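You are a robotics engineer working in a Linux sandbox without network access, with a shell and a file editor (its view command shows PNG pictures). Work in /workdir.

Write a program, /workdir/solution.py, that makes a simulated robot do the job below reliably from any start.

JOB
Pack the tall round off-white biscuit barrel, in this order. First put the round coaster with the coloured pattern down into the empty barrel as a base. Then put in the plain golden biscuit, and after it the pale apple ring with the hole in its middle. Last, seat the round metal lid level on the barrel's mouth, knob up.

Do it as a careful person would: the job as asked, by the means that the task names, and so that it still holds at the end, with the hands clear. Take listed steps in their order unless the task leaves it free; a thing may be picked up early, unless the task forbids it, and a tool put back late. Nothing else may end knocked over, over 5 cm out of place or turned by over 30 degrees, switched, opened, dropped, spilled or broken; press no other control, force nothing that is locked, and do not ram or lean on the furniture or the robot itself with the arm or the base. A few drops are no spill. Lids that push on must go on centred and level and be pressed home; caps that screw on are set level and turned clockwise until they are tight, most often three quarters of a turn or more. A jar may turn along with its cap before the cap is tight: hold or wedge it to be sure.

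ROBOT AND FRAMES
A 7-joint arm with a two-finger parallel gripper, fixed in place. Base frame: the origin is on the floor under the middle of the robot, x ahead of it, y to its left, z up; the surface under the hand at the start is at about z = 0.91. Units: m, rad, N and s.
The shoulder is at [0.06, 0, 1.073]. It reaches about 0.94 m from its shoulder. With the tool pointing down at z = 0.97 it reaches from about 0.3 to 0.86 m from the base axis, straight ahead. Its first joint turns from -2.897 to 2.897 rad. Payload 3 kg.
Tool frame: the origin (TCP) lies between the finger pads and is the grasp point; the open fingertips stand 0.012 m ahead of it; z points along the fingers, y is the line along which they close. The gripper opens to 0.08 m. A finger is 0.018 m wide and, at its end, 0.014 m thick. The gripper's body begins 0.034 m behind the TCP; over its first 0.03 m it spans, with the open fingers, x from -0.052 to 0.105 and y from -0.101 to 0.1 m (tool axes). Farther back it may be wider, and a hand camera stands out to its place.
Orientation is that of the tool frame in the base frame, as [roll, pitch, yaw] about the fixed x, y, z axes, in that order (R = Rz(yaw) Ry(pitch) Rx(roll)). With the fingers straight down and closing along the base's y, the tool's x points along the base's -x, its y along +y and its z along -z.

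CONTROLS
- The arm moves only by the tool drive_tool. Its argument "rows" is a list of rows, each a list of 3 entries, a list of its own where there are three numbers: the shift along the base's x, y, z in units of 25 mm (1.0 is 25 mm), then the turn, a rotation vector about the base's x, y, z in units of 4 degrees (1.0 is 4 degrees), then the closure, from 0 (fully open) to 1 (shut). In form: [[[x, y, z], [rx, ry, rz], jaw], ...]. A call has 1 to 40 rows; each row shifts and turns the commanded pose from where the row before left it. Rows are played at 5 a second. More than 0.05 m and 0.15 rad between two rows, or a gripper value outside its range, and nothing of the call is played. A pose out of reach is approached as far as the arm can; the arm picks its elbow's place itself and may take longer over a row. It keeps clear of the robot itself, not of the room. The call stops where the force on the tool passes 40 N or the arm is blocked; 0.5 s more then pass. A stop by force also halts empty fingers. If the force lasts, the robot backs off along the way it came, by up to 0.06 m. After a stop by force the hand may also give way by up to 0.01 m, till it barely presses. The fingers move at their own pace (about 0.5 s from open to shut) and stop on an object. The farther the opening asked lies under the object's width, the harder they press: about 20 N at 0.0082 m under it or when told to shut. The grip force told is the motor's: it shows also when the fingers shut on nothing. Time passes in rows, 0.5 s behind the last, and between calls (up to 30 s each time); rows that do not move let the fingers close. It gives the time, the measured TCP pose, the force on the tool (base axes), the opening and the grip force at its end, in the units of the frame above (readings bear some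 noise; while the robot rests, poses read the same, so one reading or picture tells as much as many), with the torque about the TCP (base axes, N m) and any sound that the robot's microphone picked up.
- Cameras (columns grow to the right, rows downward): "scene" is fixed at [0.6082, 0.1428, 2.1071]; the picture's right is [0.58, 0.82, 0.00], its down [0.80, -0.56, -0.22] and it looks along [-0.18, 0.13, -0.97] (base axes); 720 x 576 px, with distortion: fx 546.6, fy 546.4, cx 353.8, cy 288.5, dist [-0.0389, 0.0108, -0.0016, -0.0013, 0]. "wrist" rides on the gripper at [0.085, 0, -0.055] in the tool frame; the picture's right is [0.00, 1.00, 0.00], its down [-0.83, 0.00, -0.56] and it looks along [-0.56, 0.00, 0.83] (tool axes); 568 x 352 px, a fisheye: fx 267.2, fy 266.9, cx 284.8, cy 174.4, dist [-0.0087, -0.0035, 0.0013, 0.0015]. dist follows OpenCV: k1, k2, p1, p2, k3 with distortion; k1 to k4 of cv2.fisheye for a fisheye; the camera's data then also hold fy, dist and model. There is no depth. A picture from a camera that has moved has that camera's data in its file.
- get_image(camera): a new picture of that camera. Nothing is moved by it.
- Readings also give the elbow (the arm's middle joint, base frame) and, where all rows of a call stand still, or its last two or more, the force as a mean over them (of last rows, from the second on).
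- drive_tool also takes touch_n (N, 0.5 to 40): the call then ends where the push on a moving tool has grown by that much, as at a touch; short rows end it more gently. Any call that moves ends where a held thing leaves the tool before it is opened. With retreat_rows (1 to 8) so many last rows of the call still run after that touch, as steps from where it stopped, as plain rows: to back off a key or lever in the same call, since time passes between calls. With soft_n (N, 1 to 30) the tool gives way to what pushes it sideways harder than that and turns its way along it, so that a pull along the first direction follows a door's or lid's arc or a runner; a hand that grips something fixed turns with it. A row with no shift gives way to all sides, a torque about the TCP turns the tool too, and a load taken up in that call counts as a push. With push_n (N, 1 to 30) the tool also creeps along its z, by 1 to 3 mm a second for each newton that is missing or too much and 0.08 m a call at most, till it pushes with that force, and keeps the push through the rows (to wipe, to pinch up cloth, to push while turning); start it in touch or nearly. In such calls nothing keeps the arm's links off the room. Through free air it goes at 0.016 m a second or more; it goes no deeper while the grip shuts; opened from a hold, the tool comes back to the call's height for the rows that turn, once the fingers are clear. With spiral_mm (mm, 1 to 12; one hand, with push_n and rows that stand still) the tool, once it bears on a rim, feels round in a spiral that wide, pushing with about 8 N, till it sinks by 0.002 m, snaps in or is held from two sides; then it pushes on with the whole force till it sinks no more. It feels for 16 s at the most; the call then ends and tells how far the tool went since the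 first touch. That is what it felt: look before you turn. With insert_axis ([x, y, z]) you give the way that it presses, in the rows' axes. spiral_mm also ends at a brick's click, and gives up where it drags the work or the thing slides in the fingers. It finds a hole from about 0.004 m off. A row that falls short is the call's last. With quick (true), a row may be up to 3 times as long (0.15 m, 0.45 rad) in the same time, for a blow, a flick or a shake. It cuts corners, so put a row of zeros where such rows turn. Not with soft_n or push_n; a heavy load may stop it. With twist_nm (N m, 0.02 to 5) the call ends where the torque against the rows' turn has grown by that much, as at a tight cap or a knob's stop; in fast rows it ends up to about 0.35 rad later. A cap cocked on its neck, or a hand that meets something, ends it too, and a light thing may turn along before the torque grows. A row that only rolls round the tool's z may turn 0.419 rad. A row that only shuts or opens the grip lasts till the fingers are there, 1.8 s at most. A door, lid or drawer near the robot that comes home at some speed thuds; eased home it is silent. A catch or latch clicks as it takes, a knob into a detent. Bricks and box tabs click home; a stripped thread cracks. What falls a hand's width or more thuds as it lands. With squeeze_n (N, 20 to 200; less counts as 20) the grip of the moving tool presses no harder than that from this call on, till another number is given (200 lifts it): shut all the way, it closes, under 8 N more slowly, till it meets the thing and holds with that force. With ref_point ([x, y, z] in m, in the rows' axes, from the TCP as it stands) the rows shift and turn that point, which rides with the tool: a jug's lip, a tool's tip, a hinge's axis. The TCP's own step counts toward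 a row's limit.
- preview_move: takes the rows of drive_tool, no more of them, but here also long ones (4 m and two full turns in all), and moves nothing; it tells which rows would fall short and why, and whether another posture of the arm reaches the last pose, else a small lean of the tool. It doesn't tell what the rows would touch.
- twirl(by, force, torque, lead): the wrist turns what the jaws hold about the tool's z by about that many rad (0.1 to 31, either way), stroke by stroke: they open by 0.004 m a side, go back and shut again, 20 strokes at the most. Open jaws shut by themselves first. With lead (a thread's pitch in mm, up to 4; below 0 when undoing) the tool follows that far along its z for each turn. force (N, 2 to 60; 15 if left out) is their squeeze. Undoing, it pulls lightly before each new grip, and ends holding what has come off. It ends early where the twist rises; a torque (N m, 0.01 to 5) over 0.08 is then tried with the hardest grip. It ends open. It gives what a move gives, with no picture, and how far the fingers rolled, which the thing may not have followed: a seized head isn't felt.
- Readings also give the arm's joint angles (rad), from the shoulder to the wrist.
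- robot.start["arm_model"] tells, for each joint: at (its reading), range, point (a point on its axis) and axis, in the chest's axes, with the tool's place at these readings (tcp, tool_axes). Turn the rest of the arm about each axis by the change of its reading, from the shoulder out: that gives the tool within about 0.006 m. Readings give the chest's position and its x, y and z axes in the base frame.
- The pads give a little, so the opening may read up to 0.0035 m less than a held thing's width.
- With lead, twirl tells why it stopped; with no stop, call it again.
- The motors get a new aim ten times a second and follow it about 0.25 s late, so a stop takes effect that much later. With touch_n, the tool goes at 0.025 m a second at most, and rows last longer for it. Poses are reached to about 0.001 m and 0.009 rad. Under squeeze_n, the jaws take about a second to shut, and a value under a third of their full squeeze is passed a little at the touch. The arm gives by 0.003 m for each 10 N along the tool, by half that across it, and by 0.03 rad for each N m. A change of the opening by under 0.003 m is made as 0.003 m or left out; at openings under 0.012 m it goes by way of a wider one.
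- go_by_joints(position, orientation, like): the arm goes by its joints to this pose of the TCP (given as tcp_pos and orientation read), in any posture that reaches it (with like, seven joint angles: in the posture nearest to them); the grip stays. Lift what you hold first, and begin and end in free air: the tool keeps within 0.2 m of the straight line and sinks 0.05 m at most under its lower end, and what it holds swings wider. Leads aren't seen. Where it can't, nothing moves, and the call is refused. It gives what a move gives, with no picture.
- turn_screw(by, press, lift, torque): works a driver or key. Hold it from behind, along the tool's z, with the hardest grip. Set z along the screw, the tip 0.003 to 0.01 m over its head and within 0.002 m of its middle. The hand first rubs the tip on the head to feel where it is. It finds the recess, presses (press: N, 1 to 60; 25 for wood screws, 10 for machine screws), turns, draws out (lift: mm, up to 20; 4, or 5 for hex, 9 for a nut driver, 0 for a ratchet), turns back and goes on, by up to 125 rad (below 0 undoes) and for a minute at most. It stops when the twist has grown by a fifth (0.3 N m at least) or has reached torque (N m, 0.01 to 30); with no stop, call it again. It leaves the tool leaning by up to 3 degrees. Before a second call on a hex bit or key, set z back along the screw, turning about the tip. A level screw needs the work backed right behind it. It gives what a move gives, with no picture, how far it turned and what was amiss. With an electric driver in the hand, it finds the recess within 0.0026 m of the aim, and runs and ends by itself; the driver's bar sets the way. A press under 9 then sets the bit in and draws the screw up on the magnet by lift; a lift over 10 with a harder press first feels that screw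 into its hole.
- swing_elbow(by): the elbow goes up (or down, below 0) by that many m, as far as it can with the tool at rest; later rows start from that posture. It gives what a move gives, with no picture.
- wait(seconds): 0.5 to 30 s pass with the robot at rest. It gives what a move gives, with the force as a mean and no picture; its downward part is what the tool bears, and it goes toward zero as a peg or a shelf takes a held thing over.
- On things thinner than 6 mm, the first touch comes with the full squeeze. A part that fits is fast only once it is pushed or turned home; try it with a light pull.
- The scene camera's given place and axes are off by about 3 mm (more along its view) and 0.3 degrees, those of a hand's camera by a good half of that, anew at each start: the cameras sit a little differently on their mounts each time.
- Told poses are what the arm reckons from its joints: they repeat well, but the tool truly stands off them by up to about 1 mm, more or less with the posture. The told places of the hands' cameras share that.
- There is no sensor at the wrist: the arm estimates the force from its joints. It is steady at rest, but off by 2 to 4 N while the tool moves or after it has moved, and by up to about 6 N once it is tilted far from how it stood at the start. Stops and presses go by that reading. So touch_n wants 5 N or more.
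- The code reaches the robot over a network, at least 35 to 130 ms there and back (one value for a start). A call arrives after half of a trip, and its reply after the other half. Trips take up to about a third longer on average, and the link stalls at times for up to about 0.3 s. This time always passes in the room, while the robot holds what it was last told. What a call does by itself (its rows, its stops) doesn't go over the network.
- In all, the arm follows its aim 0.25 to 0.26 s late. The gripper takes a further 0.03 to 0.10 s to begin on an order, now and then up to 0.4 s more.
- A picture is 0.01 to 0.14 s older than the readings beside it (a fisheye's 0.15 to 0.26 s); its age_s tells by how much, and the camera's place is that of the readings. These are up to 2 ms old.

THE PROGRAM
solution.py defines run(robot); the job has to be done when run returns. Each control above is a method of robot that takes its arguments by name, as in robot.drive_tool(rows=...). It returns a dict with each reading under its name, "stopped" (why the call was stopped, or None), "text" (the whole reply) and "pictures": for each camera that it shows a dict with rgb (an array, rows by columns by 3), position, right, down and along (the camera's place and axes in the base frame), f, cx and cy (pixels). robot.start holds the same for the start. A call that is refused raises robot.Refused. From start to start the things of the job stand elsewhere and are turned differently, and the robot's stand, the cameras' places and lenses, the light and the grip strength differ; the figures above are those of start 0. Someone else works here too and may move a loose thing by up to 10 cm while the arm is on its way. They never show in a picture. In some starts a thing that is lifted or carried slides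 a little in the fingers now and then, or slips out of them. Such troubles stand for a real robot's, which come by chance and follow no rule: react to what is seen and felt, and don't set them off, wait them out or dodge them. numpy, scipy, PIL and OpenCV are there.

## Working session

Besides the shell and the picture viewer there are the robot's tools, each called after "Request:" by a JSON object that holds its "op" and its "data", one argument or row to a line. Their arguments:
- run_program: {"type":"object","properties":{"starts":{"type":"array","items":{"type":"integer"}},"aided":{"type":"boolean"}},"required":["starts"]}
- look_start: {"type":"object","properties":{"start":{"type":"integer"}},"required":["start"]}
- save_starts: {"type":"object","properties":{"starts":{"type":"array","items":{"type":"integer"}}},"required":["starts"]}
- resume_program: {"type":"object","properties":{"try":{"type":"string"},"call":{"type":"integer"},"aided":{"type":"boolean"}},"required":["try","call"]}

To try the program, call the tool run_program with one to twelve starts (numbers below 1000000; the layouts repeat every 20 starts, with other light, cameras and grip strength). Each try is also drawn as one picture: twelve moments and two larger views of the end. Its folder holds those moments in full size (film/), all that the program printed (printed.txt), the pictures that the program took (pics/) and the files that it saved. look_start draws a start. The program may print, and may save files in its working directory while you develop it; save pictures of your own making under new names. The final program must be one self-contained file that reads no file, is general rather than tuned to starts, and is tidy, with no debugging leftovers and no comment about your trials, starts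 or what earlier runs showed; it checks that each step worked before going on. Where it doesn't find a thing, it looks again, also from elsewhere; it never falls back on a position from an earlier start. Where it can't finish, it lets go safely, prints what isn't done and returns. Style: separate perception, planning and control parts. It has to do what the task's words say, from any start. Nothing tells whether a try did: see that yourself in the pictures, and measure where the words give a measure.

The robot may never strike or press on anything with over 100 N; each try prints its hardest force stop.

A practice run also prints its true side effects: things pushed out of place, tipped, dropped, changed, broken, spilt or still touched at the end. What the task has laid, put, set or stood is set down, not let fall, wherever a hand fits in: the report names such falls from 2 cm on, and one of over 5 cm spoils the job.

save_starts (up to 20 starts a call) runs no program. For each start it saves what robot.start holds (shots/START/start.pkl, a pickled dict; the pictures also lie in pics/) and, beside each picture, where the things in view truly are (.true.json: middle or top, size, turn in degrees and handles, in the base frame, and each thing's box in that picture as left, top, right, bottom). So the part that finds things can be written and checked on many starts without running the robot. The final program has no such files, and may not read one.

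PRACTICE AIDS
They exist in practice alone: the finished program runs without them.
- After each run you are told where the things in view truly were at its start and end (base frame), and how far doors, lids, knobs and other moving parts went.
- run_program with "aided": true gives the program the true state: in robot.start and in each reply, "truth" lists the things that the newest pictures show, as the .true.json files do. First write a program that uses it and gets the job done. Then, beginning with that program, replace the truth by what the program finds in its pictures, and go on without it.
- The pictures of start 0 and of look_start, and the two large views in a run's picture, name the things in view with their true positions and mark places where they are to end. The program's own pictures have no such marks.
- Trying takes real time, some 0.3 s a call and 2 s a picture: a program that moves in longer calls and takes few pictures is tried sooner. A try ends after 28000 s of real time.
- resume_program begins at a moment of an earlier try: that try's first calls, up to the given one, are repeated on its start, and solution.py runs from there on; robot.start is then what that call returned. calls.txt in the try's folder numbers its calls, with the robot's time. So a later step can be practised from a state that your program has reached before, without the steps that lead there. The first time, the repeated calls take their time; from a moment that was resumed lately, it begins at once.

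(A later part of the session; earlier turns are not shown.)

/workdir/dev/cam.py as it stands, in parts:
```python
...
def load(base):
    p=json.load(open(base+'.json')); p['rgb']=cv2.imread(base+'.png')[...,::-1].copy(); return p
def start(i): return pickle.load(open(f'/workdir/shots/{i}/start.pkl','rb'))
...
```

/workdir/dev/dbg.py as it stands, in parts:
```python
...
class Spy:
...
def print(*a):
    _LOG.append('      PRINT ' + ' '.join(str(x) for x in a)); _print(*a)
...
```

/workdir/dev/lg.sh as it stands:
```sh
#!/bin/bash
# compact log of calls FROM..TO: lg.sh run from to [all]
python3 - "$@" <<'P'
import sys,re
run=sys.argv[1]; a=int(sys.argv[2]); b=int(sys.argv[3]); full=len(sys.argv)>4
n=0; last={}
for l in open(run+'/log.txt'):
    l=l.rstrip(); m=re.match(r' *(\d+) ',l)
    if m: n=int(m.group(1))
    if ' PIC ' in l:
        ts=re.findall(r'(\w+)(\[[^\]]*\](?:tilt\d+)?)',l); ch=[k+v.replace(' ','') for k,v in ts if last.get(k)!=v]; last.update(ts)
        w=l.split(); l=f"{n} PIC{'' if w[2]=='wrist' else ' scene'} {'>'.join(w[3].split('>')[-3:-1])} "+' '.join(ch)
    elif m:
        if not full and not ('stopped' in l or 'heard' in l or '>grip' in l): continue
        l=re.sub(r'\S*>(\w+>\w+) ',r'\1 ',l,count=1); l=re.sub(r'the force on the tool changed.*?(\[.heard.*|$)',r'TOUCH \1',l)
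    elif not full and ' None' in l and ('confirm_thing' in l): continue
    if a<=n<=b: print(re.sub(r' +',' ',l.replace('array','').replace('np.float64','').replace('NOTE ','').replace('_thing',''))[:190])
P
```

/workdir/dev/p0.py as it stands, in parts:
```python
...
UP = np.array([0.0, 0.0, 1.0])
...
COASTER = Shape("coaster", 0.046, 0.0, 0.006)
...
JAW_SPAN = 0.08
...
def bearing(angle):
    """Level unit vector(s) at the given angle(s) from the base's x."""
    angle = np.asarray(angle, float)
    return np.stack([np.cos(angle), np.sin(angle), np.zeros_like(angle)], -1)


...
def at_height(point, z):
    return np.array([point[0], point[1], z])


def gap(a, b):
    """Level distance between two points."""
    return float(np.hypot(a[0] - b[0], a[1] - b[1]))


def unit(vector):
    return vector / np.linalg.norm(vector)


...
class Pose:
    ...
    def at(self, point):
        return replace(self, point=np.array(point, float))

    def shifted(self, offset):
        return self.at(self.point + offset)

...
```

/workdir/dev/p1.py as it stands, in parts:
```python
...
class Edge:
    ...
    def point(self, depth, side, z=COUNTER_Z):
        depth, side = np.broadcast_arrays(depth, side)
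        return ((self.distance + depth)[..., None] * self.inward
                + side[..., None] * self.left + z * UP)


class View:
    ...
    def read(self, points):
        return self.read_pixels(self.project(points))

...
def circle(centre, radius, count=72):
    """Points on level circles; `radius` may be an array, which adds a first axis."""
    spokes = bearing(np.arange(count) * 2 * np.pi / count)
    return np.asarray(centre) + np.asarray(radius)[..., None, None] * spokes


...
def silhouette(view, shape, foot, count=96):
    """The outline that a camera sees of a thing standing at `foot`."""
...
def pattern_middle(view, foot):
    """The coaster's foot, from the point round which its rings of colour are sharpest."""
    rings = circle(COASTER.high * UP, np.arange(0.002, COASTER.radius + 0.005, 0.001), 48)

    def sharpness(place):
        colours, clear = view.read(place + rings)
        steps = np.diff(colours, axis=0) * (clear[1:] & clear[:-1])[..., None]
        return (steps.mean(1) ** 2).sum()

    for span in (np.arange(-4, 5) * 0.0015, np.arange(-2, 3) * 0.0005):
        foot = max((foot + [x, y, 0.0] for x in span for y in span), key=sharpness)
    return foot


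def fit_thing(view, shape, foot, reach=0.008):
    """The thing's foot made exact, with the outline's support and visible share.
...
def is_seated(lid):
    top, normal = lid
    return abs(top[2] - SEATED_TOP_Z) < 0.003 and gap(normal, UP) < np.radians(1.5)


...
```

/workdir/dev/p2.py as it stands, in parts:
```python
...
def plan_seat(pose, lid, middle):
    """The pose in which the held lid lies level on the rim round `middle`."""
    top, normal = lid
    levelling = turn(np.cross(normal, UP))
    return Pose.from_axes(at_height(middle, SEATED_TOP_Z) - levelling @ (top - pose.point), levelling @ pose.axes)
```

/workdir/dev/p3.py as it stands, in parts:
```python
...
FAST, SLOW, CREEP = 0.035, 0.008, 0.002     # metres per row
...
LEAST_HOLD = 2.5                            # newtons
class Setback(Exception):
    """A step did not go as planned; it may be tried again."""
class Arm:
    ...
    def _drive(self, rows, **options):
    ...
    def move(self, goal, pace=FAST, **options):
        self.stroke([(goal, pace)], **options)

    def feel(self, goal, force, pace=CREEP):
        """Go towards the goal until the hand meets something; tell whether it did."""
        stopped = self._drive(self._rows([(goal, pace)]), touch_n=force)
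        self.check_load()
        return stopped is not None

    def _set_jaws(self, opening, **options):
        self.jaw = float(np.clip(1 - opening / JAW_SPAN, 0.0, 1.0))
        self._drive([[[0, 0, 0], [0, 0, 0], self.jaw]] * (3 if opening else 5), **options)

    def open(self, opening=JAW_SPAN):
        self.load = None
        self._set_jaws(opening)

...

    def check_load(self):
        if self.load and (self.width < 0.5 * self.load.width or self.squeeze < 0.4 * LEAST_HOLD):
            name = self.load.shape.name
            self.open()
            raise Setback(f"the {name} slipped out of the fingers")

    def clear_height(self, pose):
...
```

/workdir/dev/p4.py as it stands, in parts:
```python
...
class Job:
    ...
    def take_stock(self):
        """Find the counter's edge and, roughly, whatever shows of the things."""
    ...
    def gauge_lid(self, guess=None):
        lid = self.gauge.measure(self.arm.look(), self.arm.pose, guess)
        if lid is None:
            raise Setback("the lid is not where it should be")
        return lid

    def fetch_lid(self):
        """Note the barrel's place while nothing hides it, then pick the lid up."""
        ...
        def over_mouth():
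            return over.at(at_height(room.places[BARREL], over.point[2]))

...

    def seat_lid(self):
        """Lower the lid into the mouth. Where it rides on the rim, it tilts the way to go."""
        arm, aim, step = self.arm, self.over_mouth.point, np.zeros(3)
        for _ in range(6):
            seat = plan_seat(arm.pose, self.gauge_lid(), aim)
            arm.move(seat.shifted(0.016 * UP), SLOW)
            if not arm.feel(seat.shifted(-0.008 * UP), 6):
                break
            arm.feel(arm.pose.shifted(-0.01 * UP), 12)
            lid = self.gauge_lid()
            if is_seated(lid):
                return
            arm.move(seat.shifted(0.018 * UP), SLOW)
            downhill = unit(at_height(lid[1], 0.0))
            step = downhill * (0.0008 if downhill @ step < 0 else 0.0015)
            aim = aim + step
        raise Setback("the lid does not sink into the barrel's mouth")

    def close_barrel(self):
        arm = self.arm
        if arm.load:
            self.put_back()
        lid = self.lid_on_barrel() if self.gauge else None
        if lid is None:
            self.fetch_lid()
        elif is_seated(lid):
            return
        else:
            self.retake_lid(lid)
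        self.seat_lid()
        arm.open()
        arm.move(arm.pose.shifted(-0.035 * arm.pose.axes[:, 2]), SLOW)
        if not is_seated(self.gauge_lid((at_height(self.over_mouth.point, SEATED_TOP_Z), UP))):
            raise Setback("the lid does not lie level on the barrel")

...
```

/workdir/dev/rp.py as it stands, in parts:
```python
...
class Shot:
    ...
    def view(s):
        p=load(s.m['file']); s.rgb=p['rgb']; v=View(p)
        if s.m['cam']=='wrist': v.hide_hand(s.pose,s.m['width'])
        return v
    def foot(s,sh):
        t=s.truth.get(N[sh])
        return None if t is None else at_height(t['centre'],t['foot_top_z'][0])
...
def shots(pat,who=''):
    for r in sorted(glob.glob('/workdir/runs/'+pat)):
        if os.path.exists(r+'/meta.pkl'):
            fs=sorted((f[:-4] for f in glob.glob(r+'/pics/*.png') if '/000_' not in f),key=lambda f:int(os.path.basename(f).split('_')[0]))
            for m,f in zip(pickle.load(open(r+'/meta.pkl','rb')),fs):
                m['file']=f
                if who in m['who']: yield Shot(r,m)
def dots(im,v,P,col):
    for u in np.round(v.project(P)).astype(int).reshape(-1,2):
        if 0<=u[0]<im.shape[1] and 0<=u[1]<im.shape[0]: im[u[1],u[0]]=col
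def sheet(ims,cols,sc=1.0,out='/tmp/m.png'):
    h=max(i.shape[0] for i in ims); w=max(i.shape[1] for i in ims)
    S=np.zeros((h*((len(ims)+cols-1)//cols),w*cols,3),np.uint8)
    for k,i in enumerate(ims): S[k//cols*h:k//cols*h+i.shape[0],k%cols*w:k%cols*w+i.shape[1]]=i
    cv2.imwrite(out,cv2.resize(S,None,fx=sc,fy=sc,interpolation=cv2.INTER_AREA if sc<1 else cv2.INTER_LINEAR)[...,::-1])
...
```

View /workdir/runs/028_start17/film.png

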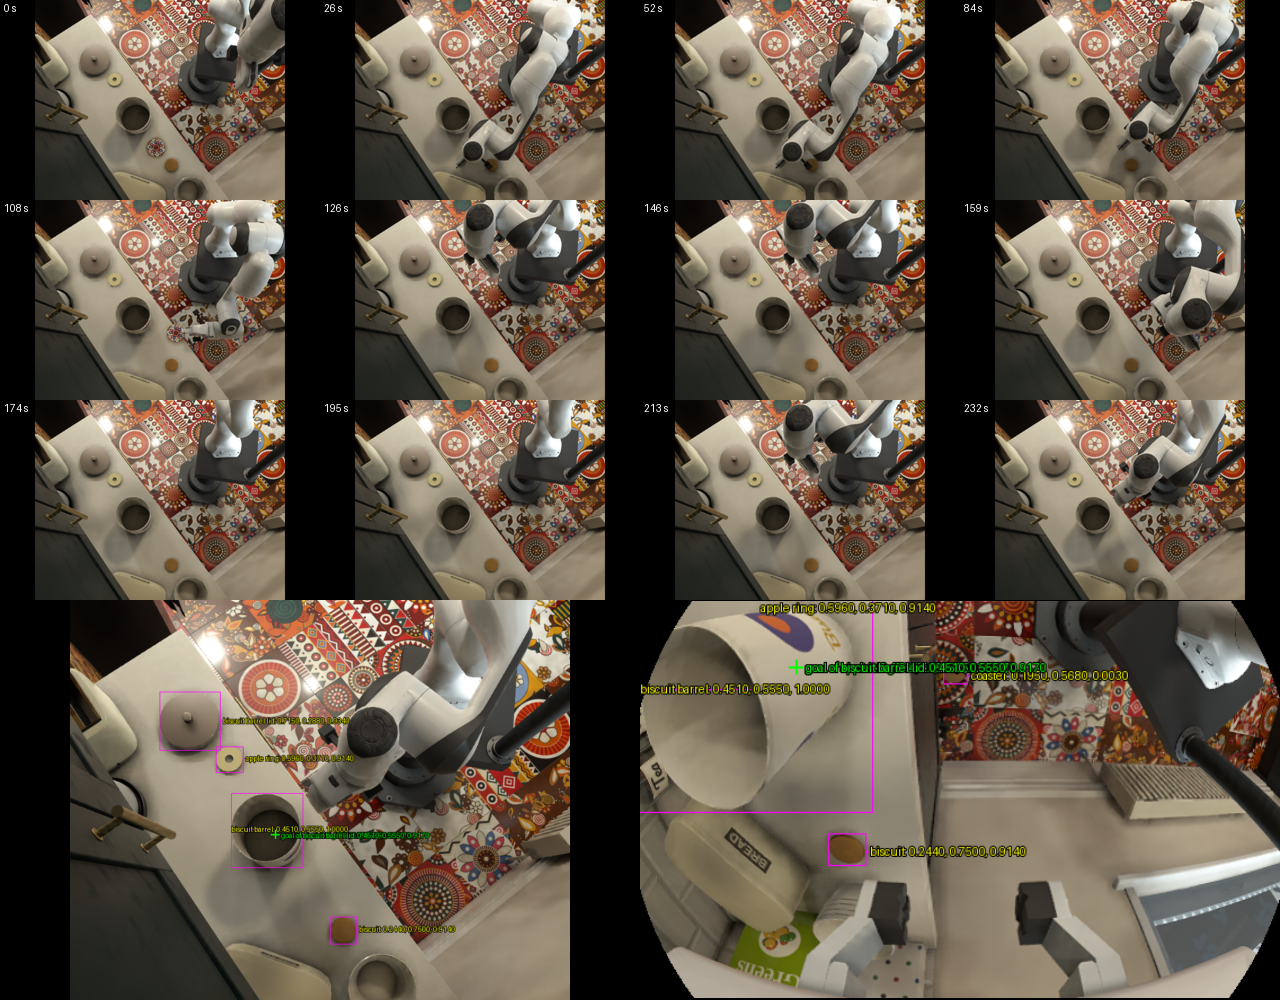

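```bash
cd /workdir && for r in 028_start4 028_start8 019_start14 020_start5 014_start15 014_start7 015_start15; do echo "== $r"; grep -n -B4 -A1 "slipped out" runs/$r/log.txt | grep -v NOTE | sed -E 's/[a-z_>]*>([a-z_]+>[a-z_]+) /\1 /' | cut -c1-230; done; sed -n 46,53p runs/028_start17/calls.txt | cut -c1-300; ls runs/028_start17 runs/028_start17/film
```

```text
== 028_start4
97- 56 [102] move>stroke  p=[0.6111, 0.2662, 0.9555] F=[-2.8, 1.4, -0.8] w=0.0606 g=6.1  
98- 57 [103] move>stroke  p=[0.6109, 0.2664, 1.1336] F=[-0.9, 2.3, -1.6] w=0.0606 g=6.2  
99- 58 [106] move>stroke  p=[0.6567, -0.0941, 1.1353] F=[0.5, 2.3, 0.3] w=0.0578 g=0.0 stopped in row 11: the held thing left the tool; the commanded pose is now the measured on 
100- 59 [108] open>_set_jaws  p=[0.6566, -0.0943, 1.135] F=[0.0, 1.9, -0.1] w=0.0798 g=0.0  
101:      PRINT Setback: the biscuit slipped out of the fingers.
102- 60 [109] move>stroke  p=[0.6573, -0.0937, 1.27] F=[-0.9, 1.8, -1.0] w=0.0798 g=0.1  
== 028_start8
133- 85 [142] move>stroke  p=[0.5359, 0.3615, 0.9541] F=[-0.8, -0.3, -0.3] w=0.0639 g=6.7  
134- 86 [144] move>stroke  p=[0.5358, 0.3619, 1.1323] F=[0.5, 0.7, -1.6] w=0.0639 g=5.3  
135- 87 [146] move>stroke  p=[0.4988, 0.5791, 1.1354] F=[0.9, 1.1, 0.9] w=0.0612 g=0.2 stopped in row 7: the held thing left the tool; the commanded pose is now the measured one ['heard: thud']
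136- 88 [147] open>_set_jaws  p=[0.4987, 0.579, 1.1354] F=[0.4, 1.0, 1.0] w=0.0799 g=0.1  
137:      PRINT Setback: the apple ring slipped out of the fingers.
138- 89 [149] move>stroke  p=[0.4749, 0.5473, 1.2687] F=[1.5, 0.6, -0.7] w=0.0799 g=0.0  
== 019_start14
142- 88 [144] grip>_set_jaws {'squeeze_n': 20} p=[0.6039, -0.228, 0.9231] F=[1.7, -0.5, -0.9] w=0.0661 g=5.1  
143- 89 [146] lift>move  p=[0.6037, -0.2281, 0.953] F=[-1.1, -0.4, 0.5] w=0.0661 g=5.4  
144- 90 [148] travel>move  p=[0.6045, -0.2275, 1.1317] F=[0.5, -1.9, 1.6] w=0.065 g=0.1 stopped in row 6: the held thing left the tool; the commanded pose is now the measured one ['heard: thud']
145- 91 [149] open>_set_jaws  p=[0.6046, -0.2276, 1.1317] F=[0.7, -2.0, 1.7] w=0.08 g=0.1  
146:      PRINT Setback: the apple ring slipped out of the fingers.
147- 92 [150] travel>move  p=[0.6038, -0.227, 1.2697] F=[-0.3, -2.2, -0.5] w=0.08 g=0.1  
== 020_start5
135- 85 [140] grip>_set_jaws {'squeeze_n': 20} p=[0.5261, 0.2823, 0.9238] F=[-2.2, -0.6, -1.7] w=0.0691 g=1.0  
136- 86 [141] grip>_set_jaws {'squeeze_n': 20} p=[0.5261, 0.2823, 0.924] F=[-2.4, -0.7, -1.3] w=0.0626 g=27.7 stopped in row 3: the held thing left the tool; the commanded pose is now the measured one 
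137- 87 [143] lift>move  p=[0.5256, 0.2819, 0.9545] F=[0.9, -0.5, -3.0] w=0.0661 g=0.1  
138- 88 [144] open>_set_jaws  p=[0.5256, 0.2819, 0.9545] F=[0.8, -0.5, -3.1] w=0.0799 g=0.1  
139:      PRINT Setback: the apple ring slipped out of the fingers.
140- 89 [146] travel>move  p=[0.5263, 0.2818, 1.1052] F=[-0.1, -0.1, -2.6] w=0.0799 g=0.0  
== 014_start15
156- 87 [140] travel>move  p=[0.1826, 0.7093, 1.1046] F=[-0.8, 0.1, 0.4] w=0.0605  
157- 88 [140] travel>move  p=[0.1827, 0.7095, 1.1246] F=[-1.3, 0.9, -0.7] w=0.0604  
158- 89 [142] travel>move  p=[0.3231, 0.6039, 1.1251] F=[-0.6, 1.4, 0.4] w=0.0 stopped in row 6: the held thing left the tool; the commanded pose is now the measured one ['heard: thud']
159- 90 [144] check_load>open  p=[0.3232, 0.6039, 1.1253] F=[-0.7, 1.5, 0.1] w=0.08  
160:      PRINT Setback: the biscuit slipped out of the fingers.
161- 91 [146] travel>move  p=[0.4361, 0.5251, 1.1245] F=[-1.6, 0.4, -0.5] w=0.08  
== 014_start7
74- 38 [64] fetch_coaster>move  p=[0.3006, 0.4954, 1.1886] F=[3.1, 1.3, 0.6] w=0.0059  
75- 39 [68] fetch_coaster>move  p=[0.3804, 0.5562, 1.1884] F=[0.2, 1.9, -0.1] w=0.0059  
76- 40 [71] travel>move  p=[0.6444, 0.4016, 1.1887] F=[0.1, 1.9, 0.1] w=0.0 stopped in row 10: the held thing left the tool; the commanded pose is now the measured on ['heard: thud']
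77- 41 [73] check_load>open  p=[0.6446, 0.4016, 1.1886] F=[0.2, 2.1, 0.5] w=0.0799  
78:      PRINT Setback: the coaster slipped out of the fingers.
79- 42 [74] travel>move  p=[0.6836, 0.393, 1.125] F=[1.0, 0.2, -0.9] w=0.0799  
--
398-      PRINT Setback: the lid is not where it should be.
399-249 [412] travel>move  p=[0.7153, 0.366, 1.1402] F=[1.0, 0.9, -0.3] w=0.0238  
400-250 [416] travel>move  p=[0.8987, 0.0933, 1.1498] F=[1.0, 1.3, -0.1] w=0.0 stopped in row 10: the held thing left the tool; the commanded pose is now the measured on ['heard: thud']
401-251 [418] check_load>open  p=[0.8987, 0.093, 1.1498] F=[1.1, 2.0, 0.0] w=0.0799  
402:      PRINT Setback: the lid slipped out of the fingers.
== 015_start15
99- 57 [100] lift>move  p=[0.1839, 0.7057, 0.9557] F=[-0.7, 0.3, -0.2] w=0.0605  
100- 58 [102] travel>move  p=[0.1843, 0.7057, 1.132] F=[-0.4, 1.2, -0.3] w=0.0605  
101- 59 [104] travel>move  p=[0.3368, 0.5921, 1.1325] F=[-1.3, 1.0, -0.1] w=0.0 stopped in row 7: the held thing left the tool; the commanded pose is now the measured one ['heard: crash']
102- 60 [105] check_load>open  p=[0.3365, 0.5924, 1.1324] F=[-1.2, 1.0, -0.1] w=0.0797  
103:      PRINT Setback: the biscuit slipped out of the fingers.
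104- 61 [107] travel>move  p=[0.3367, 0.592, 1.2703] F=[-1.4, 0.7, 0.2] w=0.0797  
46 108.2 s drive_tool
47 110.0 s drive_tool
48 111.3 s drive_tool
49 112.9 s drive_tool
50 114.3 s drive_tool
51 116.3 s drive_tool
52 118.1 s drive_tool
53 121.4 s drive_tool
runs/028_start17:
calls.txt
film
film.png
log.txt
meta.pkl
pics
printed.txt
solution.py

runs/028_start17/film:
00_0s.png
01_26s.png
02_52s.png
03_84s.png
04_108s.png
05_126s.png
06_146s.png
07_159s.png
08_174s.png
09_195s.png
10_213s.png
11_232s.png
```

```bash
cd /workdir/dev && cat > t31.py <<'E'
exec(open('rp.py').read())
ims=[]
for s in shots('028_start17','hover_over>recheck'):
    v=s.view(); exp={13:[.3283,.6822,.91],22:[.3297,.6826,.91],31:[.3297,.6821,.91]}[s.n]
    f,sup,seen=fit_thing(v,COASTER,np.array(exp)); print(s.tag,f,sup,seen, s.foot(COASTER))
    f2,sup,seen=fit_thing(v,COASTER,f); print('   again',f2,sup,seen)
    im=s.rgb.copy(); im[v.clear==0]//=2
    dots(im,v,f+silhouette(v,COASTER,f)[0],(0,255,0)); ims.append(im[:,100:470])
sheet(ims,3,1.6)
E
python3 t31.py
cat > x7.py <<'E'

def run(robot):
    spy=Spy(robot)
    print(robot.start['text'])
    try:
        for k in range(4):
            r=spy.drive_tool(rows=[[[0,0,0],[0,0,0],1.0]]*2); print(r['time_s'],r['width'],r['gripper_force'],r['stopped'])
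        r=spy.get_image(camera='wrist'); print([t for t in r['truth'] if t['name']=='coaster'])
        r=spy.get_image(camera='scene'); print([t for t in r['truth'] if t['name']=='coaster'])
    finally:
        open('log.txt', 'w').write('\n'.join(_LOG) + '\n'); pickle.dump(_META, open('meta.pkl', 'wb'))
E
cat p0.py p1.py p2.py p3.py p4.py dbg.py x7.py > ../solution.py
```

```text
028_start17#13 [0.325 0.689 0.91 ] 0.44068778885735405 0.75 [0.331 0.679 0.91 ]
   again [0.325 0.689 0.91 ] 0.44068778885735405 0.75
028_start17#22 [0.326 0.689 0.91 ] 0.5037937948148544 0.7604166666666666 [0.331 0.679 0.91 ]
   again [0.326 0.689 0.91 ] 0.5037937948148544 0.7604166666666666
028_start17#31 [0.333 0.678 0.91 ] 0.9320680922356205 0.71875 [0.331 0.679 0.91 ]
   again [0.333 0.678 0.91 ] 0.9320680922356205 0.71875
```

Request:
{"op": "resume_program", "data": {
  "try": "runs/028_start17",
  "call": 48,
  "aided": true
}}

```text
start 17: the program ran to its end; ended at 115 s after 6 calls; force stops 0; side effects: coaster is still touched; picture: runs/029_start17/film.png
truly, at the start (base frame, m): coaster middle [0.331, 0.679, 0.913], turned -125.0 degrees; biscuit barrel middle [0.451, 0.555, 1.0], turned -115.0 degrees; biscuit middle [0.244, 0.75, 0.914], turned -66.0 degrees; apple ring middle [0.596, 0.371, 0.914], turned -57.0 degrees; biscuit barrel lid middle [0.715, 0.288, 0.934], turned -39.0 degrees
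truly, at the end (base frame, m): coaster middle [0.246, 0.595, 0.945], turned -125.0 degrees; biscuit barrel middle [0.451, 0.555, 1.0], turned -115.0 degrees; biscuit middle [0.244, 0.75, 0.914], turned -66.0 degrees; apple ring middle [0.596, 0.371, 0.914], turned -57.0 degrees; biscuit barrel lid middle [0.715, 0.288, 0.934], turned -39.0 degrees; bowl middle [0.149, 0.856, 0.958], turned 45.0 degrees; bread tin middle [0.396, 0.919, 0.957], turned -10.0 degrees; bread tin lid middle [0.396, 0.919, 1.007], turned -10.0 degrees
truly, parts that move: kettle lid turns from 0 (shut) to 82 (open) degrees: -0 at the start, -0 to -0 on the way, -0 at the end; corner cupboard door turns from 0 (shut) to 82 (open) degrees: 0 at the start, 0 to 0 on the way, 0 at the end
time_s: 111.3
tcp_pos: [0.2087, 0.5803, 0.9465]
orientation: [-1.62, 0.005, -1.402]
force: [2.5, -1.5, 3.6]
torque: [0.18, 0.66, 0.29]
width: 0.0078
gripper_force: 1.0
joint angles: [1.808, 0.51, -0.164, 2.068, -1.566, 1.422, 1.009]
elbow: [0.02, 0.222, 1.3091]
joints allow a turn about the tool's z of: [1.047, -4.538]
chest position: [0.0, -0.0, 1.0728]
chest axes: [[1.0, 0.0, 0.0], [0.0, 1.0, 0.0], [0.0, 0.0, 1.0]]
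112.3 0.0059 25.6 None
113.3 0.0059 25.3 None
114.3 0.0059 26.0 None
115.2 0.0059 26.4 None
[{'name': 'coaster', 'centre': [0.246, 0.595, 0.945], 'size': [0.092, 0.092, 0.006], 'yaw': -125.0, 'tilt': 3, 'foot_top_z': [0.939, 0.95]}]
[{'name': 'coaster', 'centre': [0.246, 0.595, 0.945], 'size': [0.092, 0.092, 0.006], 'yaw': -125.0, 'tilt': 3, 'foot_top_z': [0.939, 0.95]}]
```

View /tmp/m.png

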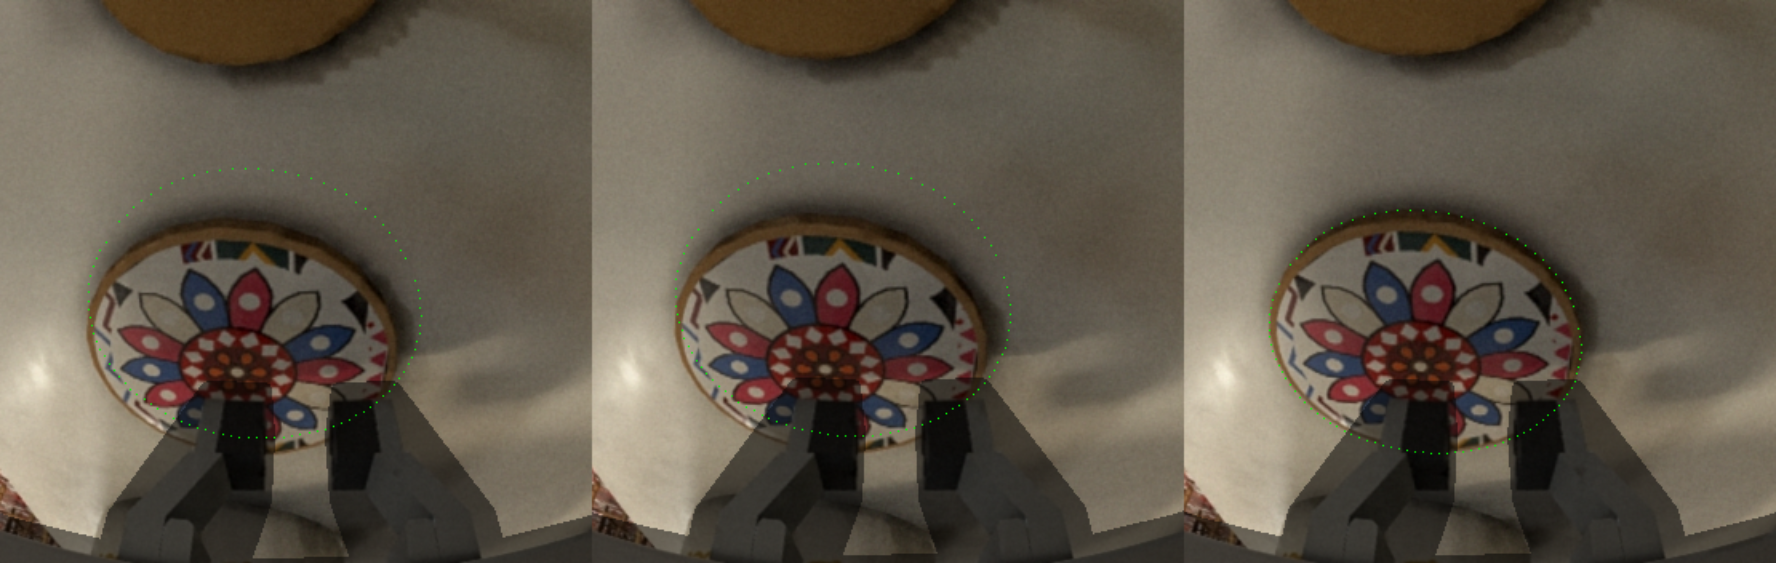

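```bash
cd /workdir/dev && cat > t32.py <<'E'
exec(open('rp.py').read())
rings = circle(COASTER.high * UP, np.arange(0.002, COASTER.radius + 0.005, 0.001), 48)
def sharp(view,place):
    colours, clear = view.read(place + rings)
    steps = np.diff(colours, axis=0) * (clear[1:] & clear[:-1])[..., None]
    return (steps.mean(1) ** 2).sum()
ims=[]
for s in shots('028_start17','hover_over>recheck'):
    v=s.view(); sp=np.arange(-30,31)*.0005; c=np.array([.333,.678,.91])
    M=np.array([[sharp(v,c+[x,y,0]) for y in sp] for x in sp]); print(M.max(),M[30,30],np.median(M))
    ims.append(cv2.resize(np.dstack([np.uint8(M/M.max()*255)]*3),None,fx=5,fy=5,interpolation=0))
sheet(ims,3,1)
E
python3 t32.py
```

```text
1.4379513 0.877825 0.13065404
1.528379 0.9667448 0.12956415
1.6071898 1.0072472 0.13488969
```

View /tmp/m.png

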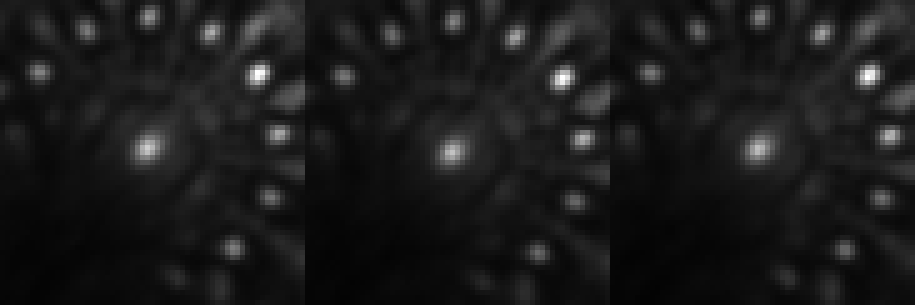

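```bash
cd /workdir/dev && cat > t33.py <<'E'
exec(open('rp.py').read())
R=np.arange(0.002, COASTER.radius + 0.005, 0.001)
rings = circle(COASTER.high * UP, R, 48)
W={'flat':np.ones(len(R)-1),'r':R[1:]/.02,'r>6':1.*(R[1:]>.006),'sqrt':np.sqrt(R[1:]/.02),'min(r,15)':np.minimum(R[1:]/.015,1)}
def prof(view,place):
    colours, clear = view.read(place + rings)
    steps = np.diff(colours, axis=0) * (clear[1:] & clear[:-1])[..., None]
    return (steps.mean(1) ** 2).sum(1)
out={}
sp=np.arange(-14,15)*.001
for pat in ('019*','020*','028*'):
  for s in shots(pat,'coaster'):
    f=s.foot(COASTER)
    if f is None or f[2]>.912 or f[2]<.9 or s.m['cam']!='wrist' or gap(f,s.pose.point)>.15 or 'hints' in s.who: continue
    v=s.view(); P=np.array([[prof(v,f+[x,y,0]) for y in sp] for x in sp]); near='near' if s.pose.point[2]<1 else 'far'
    X,Y=np.meshgrid(sp,sp,indexing='ij'); core=np.hypot(X,Y)<.006
    for k,w in W.items():
        M=P@w; i=np.argmax(M*core); far=np.hypot(X-X.flat[i],Y-Y.flat[i])>.005
        out.setdefault((near,k),[]).append((M[far].max()/M.flat[i],np.hypot(X.flat[i],Y.flat[i])))
for k,a in sorted(out.items()):
    a=np.array(a); print(k,len(a),'ratio med %.2f max %.2f'%(np.median(a[:,0]),a[:,0].max()),'err med %.1f max %.1f'%(1000*np.median(a[:,1]),1000*a[:,1].max()))
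E
python3 t33.py
```

```text
('far', 'flat') 56 ratio med 0.29 max 0.36 err med 2.2 max 5.8
('far', 'min(r,15)') 56 ratio med 0.26 max 0.35 err med 2.2 max 5.8
('far', 'r') 56 ratio med 0.26 max 0.43 err med 2.2 max 5.8
('far', 'r>6') 56 ratio med 0.18 max 0.24 err med 2.2 max 5.8
('far', 'sqrt') 56 ratio med 0.27 max 0.38 err med 2.2 max 5.8
('near', 'flat') 56 ratio med 0.73 max 3.31 err med 2.0 max 5.0
('near', 'min(r,15)') 56 ratio med 0.37 max 0.97 err med 1.7 max 5.0
('near', 'r') 56 ratio med 0.33 max 0.74 err med 1.7 max 5.0
('near', 'r>6') 56 ratio med 0.25 max 0.41 err med 1.7 max 5.0
('near', 'sqrt') 56 ratio med 0.50 max 1.49 err med 1.7 max 5.0
```

```bash
cd /workdir/dev && python3 - <<'E'
def sub(f,a,b):
    s=open(f).read(); assert s.count(a)==1,(f,a,s.count(a)); open(f,'w').write(s.replace(a,b))
sub('p1.py','np.arange(0.002, COASTER.radius + 0.005, 0.001), 48)','np.arange(0.006, COASTER.radius + 0.005, 0.001), 48)')
sub('p1.py','for span in (np.arange(-4, 5) * 0.0015,','for span in (np.arange(-6, 7) * 0.0015,')
sub('p3.py','''    def _set_jaws(self, opening, **options):
        self.jaw = float(np.clip(1 - opening / JAW_SPAN, 0.0, 1.0))
        self._drive([[[0, 0, 0], [0, 0, 0], self.jaw]] * (3 if opening else 5), **options)
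''','''    def _work_jaws(self, **options):
        self._drive([[[0, 0, 0], [0, 0, 0], self.jaw]] * (3 if self.jaw < 1 else 5), **options)

    def _set_jaws(self, opening, **options):
        self.jaw = float(np.clip(1 - opening / JAW_SPAN, 0.0, 1.0))
        self._work_jaws(**options)
''')
sub('p3.py','''    def check_load(self):
        if self.load and (self.width < 0.5 * self.load.width or self.squeeze < 0.4 * LEAST_HOLD):
            name = self.load.shape.name
            self.open()
            raise Setback(f"the {name} slipped out of the fingers")
''','''    def _holds_load(self):
        return self.width > 0.5 * self.load.width and self.squeeze > 0.6 * LEAST_HOLD

    def check_load(self):
        """Make sure of the hold. Slack jaws are shut again, as the thing may still lie between them."""
        if not self.load or self._holds_load():
            return
        self._work_jaws()
        if not self._holds_load():
            name = self.load.shape.name
            self.open()
            raise Setback(f"the {name} slipped out of the fingers")
''')
E
cd ..; cat runs/014_start7/printed.txt | head; bash dev/lg.sh runs/028_start8 105 170 all | grep -v "confirm\|find " | cut -c1-170
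```

```text
Setback: the coaster slipped out of the fingers.
Setback: the arm stopped in row 11: the force on the tool changed by as much as was asked; the commanded pose now lies on the row's line, as far along as the tool got.
Setback: the arm stopped in row 11: the force on the tool changed by as much as was asked; the commanded pose now lies on the row's line, as far along as the tool got.
Setback: the barrel is no longer where it was.
Setback: the lid is no longer where it was.
Setback: the lid is not where it should be.
Setback: the lid slipped out of the fingers.
Setback: the lid is no longer where it was.
Setback: the lid is no longer where it was.
Setback: the lid is no longer where it was.
105 [170] move>stroke p=[0.6971, 0.1742, 1.2298] F=[-1.7, -0.6, 0.0] w=0.0799 g=0.0
106 PIC locate>overlook 
 plan_lid [Pose(point=([0.7214, 0.1931, 0.9492]), heading=(0.2615171182484973), lean=([0.1449, 0.0388, 0. ])), Pose(point=([0.4986, 0.5816, 1.1552]), heading=(0.862055903
107 [174] move>stroke p=[0.4983, 0.5818, 1.156] F=[0.6, 0.0, 1.3] w=0.0799 g=0.1
108 PIC fetch_lid>centre_over_barrel 
109 [175] move>stroke p=[0.4919, 0.5734, 1.23] F=[0.3, -1.0, -1.4] w=0.0799 g=0.1
110 [178] move>stroke p=[0.7076, 0.1803, 1.2291] F=[-0.3, 2.1, 0.3] w=0.0799 g=0.0
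111 PIC locate>overlook 
 plan_lid [Pose(point=([0.7193, 0.1925, 0.9492]), heading=(0.2614766255390127), lean=([0.1449, 0.0388, 0. ])), Pose(point=([0.4991, 0.5819, 1.1552]), heading=(0.861900891
112 [181] move>stroke p=[0.7195, 0.1917, 1.1305] F=[1.7, 0.6, 0.0] w=0.0799 g=0.1
113 [181] move>stroke p=[0.7191, 0.1931, 1.1297] F=[1.6, -0.4, 0.1] w=0.0799 g=0.1
114 [182] move>stroke p=[0.7191, 0.1916, 1.1057] F=[-0.7, -0.5, -0.1] w=0.0799 g=0.1
115 [187] descend>feel {'touch_n': 8} p=[0.7196, 0.1931, 0.9884] F=[0.2, 1.5, -0.6] w=0.0799 g=0.1
116 PIC hover_over>recheck 
117 [188] move>stroke p=[0.7195, 0.1917, 0.9791] F=[-0.3, -0.8, -0.1] w=0.0799 g=0.1
118 [196] touch_down>feel {'touch_n': 5} p=[0.7198, 0.1916, 0.9502] F=[-1.7, 2.0, -0.3] w=0.0799 g=0.1 stopped in row 33: TOUCH 
119 PIC touch_down>recheck 
120 [196] move>stroke p=[0.7197, 0.1914, 0.9514] F=[-0.8, 1.4, -1.6] w=0.0799 g=0.0
121 [198] grip>_set_jaws {'squeeze_n': 200} p=[0.7197, 0.1913, 0.9514] F=[-1.2, 1.2, -1.1] w=0.0252 g=23.4
122 PIC fetch_lid>recheck lid[0.718,0.193,0.934]
123 [200] move>stroke p=[0.7195, 0.1915, 0.9817] F=[-0.3, 1.2, -3.4] w=0.0252 g=23.0
124 [202] move>stroke p=[0.7192, 0.1908, 1.1588] F=[-0.2, 1.1, -2.8] w=0.0252 g=22.4
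125 [205] move>stroke p=[0.5001, 0.583, 1.1606] F=[0.3, -1.3, 0.0] w=0.0245 g=23.3
126 PIC seat_lid>gauge_lid lid[0.499,0.583,1.138]
 gauge [ 0.4999 0.5835 1.1393 -0.0036 0.0054 1. ]
127 [206] move>stroke p=[0.4992, 0.5807, 1.1454] F=[-1.6, 0.3, -0.5] w=0.0245 g=22.7
128 [208] seat_lid>feel {'touch_n': 6} p=[0.4988, 0.5802, 1.1329] F=[-1.5, -1.0, 0.4] w=0.0245 g=22.8 stopped in row 10: TOUCH 
129 [210] seat_lid>feel {'touch_n': 12} p=[0.4991, 0.5808, 1.1325] F=[-1.2, -0.4, 0.0] w=0.0245 g=22.9 stopped in row 6: TOUCH 
130 PIC seat_lid>gauge_lid coaster[0.482,0.567,0.917] barrel[0.498,0.581,1.0] biscuit[0.498,0.583,0.924] ring[0.506,0.579,0.932] lid[0.498,0.581,1.11]tilt3
 gauge [ 0.499 0.5819 1.1117 -0.0272 -0.04 0.9987]
131 [212] move>stroke p=[0.4991, 0.5822, 1.1467] F=[-0.7, 0.5, -2.1] w=0.0245 g=22.9
132 PIC seat_lid>gauge_lid lid[0.499,0.582,1.124]tilt3
 gauge [ 0.4993 0.5828 1.1259 -0.0315 -0.0279 0.999 ]
133 [213] move>stroke p=[0.4982, 0.58, 1.1452] F=[-0.3, 1.4, -2.3] w=0.0245 g=22.7
134 [215] seat_lid>feel {'touch_n': 6} p=[0.4994, 0.5807, 1.1328] F=[-0.4, 2.4, -1.0] w=0.0245 g=22.8 stopped in row 9: TOUCH 
135 [217] seat_lid>feel {'touch_n': 12} p=[0.4991, 0.5807, 1.1325] F=[-0.9, 1.2, -2.2] w=0.0245 g=23.2 stopped in row 6: TOUCH 
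136 PIC seat_lid>gauge_lid coaster[0.481,0.566,0.917] barrel[0.498,0.58,1.0] biscuit[0.497,0.582,0.924] ring[0.505,0.578,0.932] lid[0.497,0.58,1.11]tilt3
 gauge [0.4982 0.5806 1.1118 0.0299 0.0522 0.9983]
137 [218] move>stroke p=[0.4985, 0.5797, 1.1461] F=[1.4, 0.5, -3.0] w=0.0245 g=22.9
138 PIC seat_lid>gauge_lid coaster[0.481,0.565,0.917] barrel[0.497,0.58,1.0] biscuit[0.497,0.581,0.924] ring[0.505,0.577,0.932] lid[0.497,0.579,1.124]tilt4
 gauge [0.4977 0.5793 1.1256 0.0384 0.0589 0.9976]
139 [219] move>stroke p=[0.4989, 0.5808, 1.1455] F=[1.5, 0.3, -2.1] w=0.0245 g=23.2
140 [221] seat_lid>feel {'touch_n': 6} p=[0.4986, 0.5806, 1.1394] F=[2.4, -0.7, 0.3] w=0.0241 g=23.2 stopped in row 6: TOUCH 
141 [223] seat_lid>feel {'touch_n': 12} p=[0.4984, 0.5806, 1.1369] F=[-0.1, -1.4, 1.4] w=0.0241 g=23.2 stopped in row 6: TOUCH 
142 PIC seat_lid>gauge_lid coaster[0.481,0.566,0.917] barrel[0.498,0.581,1.0] biscuit[0.497,0.582,0.924] ring[0.505,0.579,0.932] lid[0.498,0.582,1.11]tilt3
 gauge [ 0.4988 0.5819 1.1118 -0.0253 -0.0413 0.9988]
143 [224] move>stroke p=[0.4987, 0.5811, 1.1455] F=[1.0, 0.1, -3.3] w=0.0241 g=22.8
144 PIC seat_lid>gauge_lid coaster[0.481,0.567,0.917] lid[0.498,0.582,1.119]tilt2
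 gauge [ 0.499 0.5825 1.1205 -0.0217 -0.0323 0.9992]
145 [225] move>stroke p=[0.4992, 0.5799, 1.1496] F=[0.8, 1.7, -3.2] w=0.0241 g=23.1
146 [227] seat_lid>feel {'touch_n': 6} p=[0.4987, 0.5804, 1.1375] F=[2.0, 1.9, 0.4] w=0.0241 g=22.9 stopped in row 9: TOUCH 
147 [229] seat_lid>feel {'touch_n': 12} p=[0.4988, 0.5803, 1.1373] F=[4.9, 3.5, 10.8] w=0.0241 g=23.4
148 PIC seat_lid>gauge_lid coaster[0.481,0.566,0.917] barrel[0.497,0.58,1.0] ring[0.505,0.578,0.932] lid[0.497,0.58,1.111]tilt4
 gauge [0.498 0.5803 1.1124 0.0476 0.0418 0.9981]
149 [230] move>stroke p=[0.4979, 0.5796, 1.1407] F=[0.5, 0.4, -3.8] w=0.0241 g=22.9
150 PIC seat_lid>gauge_lid coaster[0.48,0.565,0.917] biscuit[0.497,0.581,0.924] ring[0.504,0.577,0.932] lid[0.496,0.578,1.114]tilt4
 gauge [0.4968 0.5789 1.1155 0.0534 0.0548 0.9971]
151 [231] move>stroke p=[0.4977, 0.5803, 1.1492] F=[0.4, -1.1, -1.4] w=0.0241 g=22.4
152 [234] seat_lid>feel {'touch_n': 6} p=[0.4986, 0.5806, 1.139] F=[0.5, -1.9, 0.1] w=0.0241 g=22.8 stopped in row 9: TOUCH 
153 [236] seat_lid>feel {'touch_n': 12} p=[0.4986, 0.5805, 1.1385] F=[0.5, -1.6, 0.6] w=0.0241 g=22.9 stopped in row 6: TOUCH 
154 PIC seat_lid>gauge_lid coaster[0.48,0.566,0.917] lid[0.498,0.582,1.112]tilt4
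 gauge [ 0.4991 0.5821 1.1136 -0.0392 -0.0505 0.9979]
155 [237] move>stroke p=[0.4988, 0.5809, 1.1508] F=[-1.0, 0.6, -2.1] w=0.0241 g=23.0
156 PIC seat_lid>gauge_lid lid[0.498,0.582,1.124]tilt3
 gauge [ 0.4992 0.5823 1.1261 -0.0347 -0.0427 0.9984]
157 [238] move>stroke p=[0.4986, 0.5802, 1.1485] F=[-0.3, 0.5, -1.3] w=0.0241 g=23.2
158 [241] seat_lid>feel {'touch_n': 6} p=[0.4986, 0.5804, 1.1325] F=[0.7, 1.6, 1.6] w=0.0241 g=22.7 stopped in row 11: TOUCH 
159 [242] seat_lid>feel {'touch_n': 12} p=[0.4984, 0.5804, 1.1325] F=[0.9, 1.9, 1.1] w=0.0241 g=23.3 stopped in row 6: TOUCH 
160 PIC seat_lid>gauge_lid lid[0.497,0.58,1.106]
 gauge [ 0.4982 0.5809 1.1077 -0.0023 0.0057 0.9999]
161 [244] open>_set_jaws p=[0.4984, 0.5804, 1.1325] F=[1.2, 1.9, 0.9] w=0.0796 g=0.0
162 [246] move>stroke p=[0.4954, 0.5766, 1.1669] F=[0.3, 1.7, -1.7] w=0.0796 g=0.0
163 PIC close_barrel>gauge_lid 
 gauge [ 0.4983 0.5809 1.1075 -0.0023 0.0108 0.9999]
164 [247] move>stroke p=[0.4959, 0.5764, 1.1697] F=[-0.6, 0.5, -2.3] w=0.0796 g=0.1
165 [248] move>stroke p=[0.4953, 0.5764, 1.1902] F=[-0.1, -0.3, -1.6] w=0.0796 g=0.0
166 [250] move>stroke p=[0.2897, 0.3744, 1.1899] F=[1.2, -0.2, -0.5] w=0.0796 g=0.0
 PRINT The barrel is packed and closed.
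```

```bash
cd /workdir/dev && python3 - <<'E'
s=open('p4.py').read()
a=s.index('    def seat_lid('); b=s.index('    def close_barrel')
s=s[:a]+'''    def seat_lid(self):
        """Lower the lid into the mouth. Where it rides on the rim, slide it the way it tilts."""
        arm = self.arm
        seat = plan_seat(arm.pose, self.gauge_lid(), self.over_mouth.point)
        arm.move(seat.shifted(0.016 * UP), SLOW)
        if not arm.feel(seat.shifted(-0.008 * UP), 6):
            raise Setback("the barrel's rim is not under the lid")
        for _ in range(6):
            arm.feel(arm.pose.shifted(-0.01 * UP), 12)
            lid = self.gauge_lid()
            if is_seated(lid):
                return
            arm.move(arm.pose.shifted(0.0025 * unit(at_height(lid[1], 0.0))), CREEP / 2)
        raise Setback("the lid does not sink into the barrel's mouth")

'''+s[b:]
open('p4.py','w').write(s)
E
cat > x8.py <<'E'

def run(robot):
    spy=Spy(robot); job=Job(spy); arm=job.arm
    def tr(name):
        return [t for t in _META[-1]['truth'].values() if t['name']==name]
    try:
        job.take_stock(); job.fetch_lid(); base=job.over_mouth
        b0=None
        for off,ang in [(0,0),(1.5,0),(1.5,90),(1.5,180),(1.5,270),(3,45),(3,135),(3,225),(3,315),(6,0),(6,100)]:
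            job.over_mouth=base.shifted(off*.001*bearing(base.heading+np.radians(ang)))
            n=len(_META)
            try: job.seat_lid(); res='ok'
            except Setback as s: res=str(s)
            L=tr('biscuit barrel lid')
            print(off,ang,res,'rounds',len(_META)-n-1,L and (L[0]['centre'],L[0]['tilt']),'w',arm.width)
            if res=='ok': base=base.at(at_height(job.gauge_lid()[0],base.point[2]))
            arm.move(arm.pose.shifted(.03*UP),SLOW)
    except Setback as s: print(s)
    finally:
        open('log.txt', 'w').write('\n'.join(_LOG) + '\n'); pickle.dump(_META, open('meta.pkl', 'wb'))
E
cat p0.py p1.py p2.py p3.py p4.py dbg.py x8.py > ../solution.py
```

```text
(no output)
```

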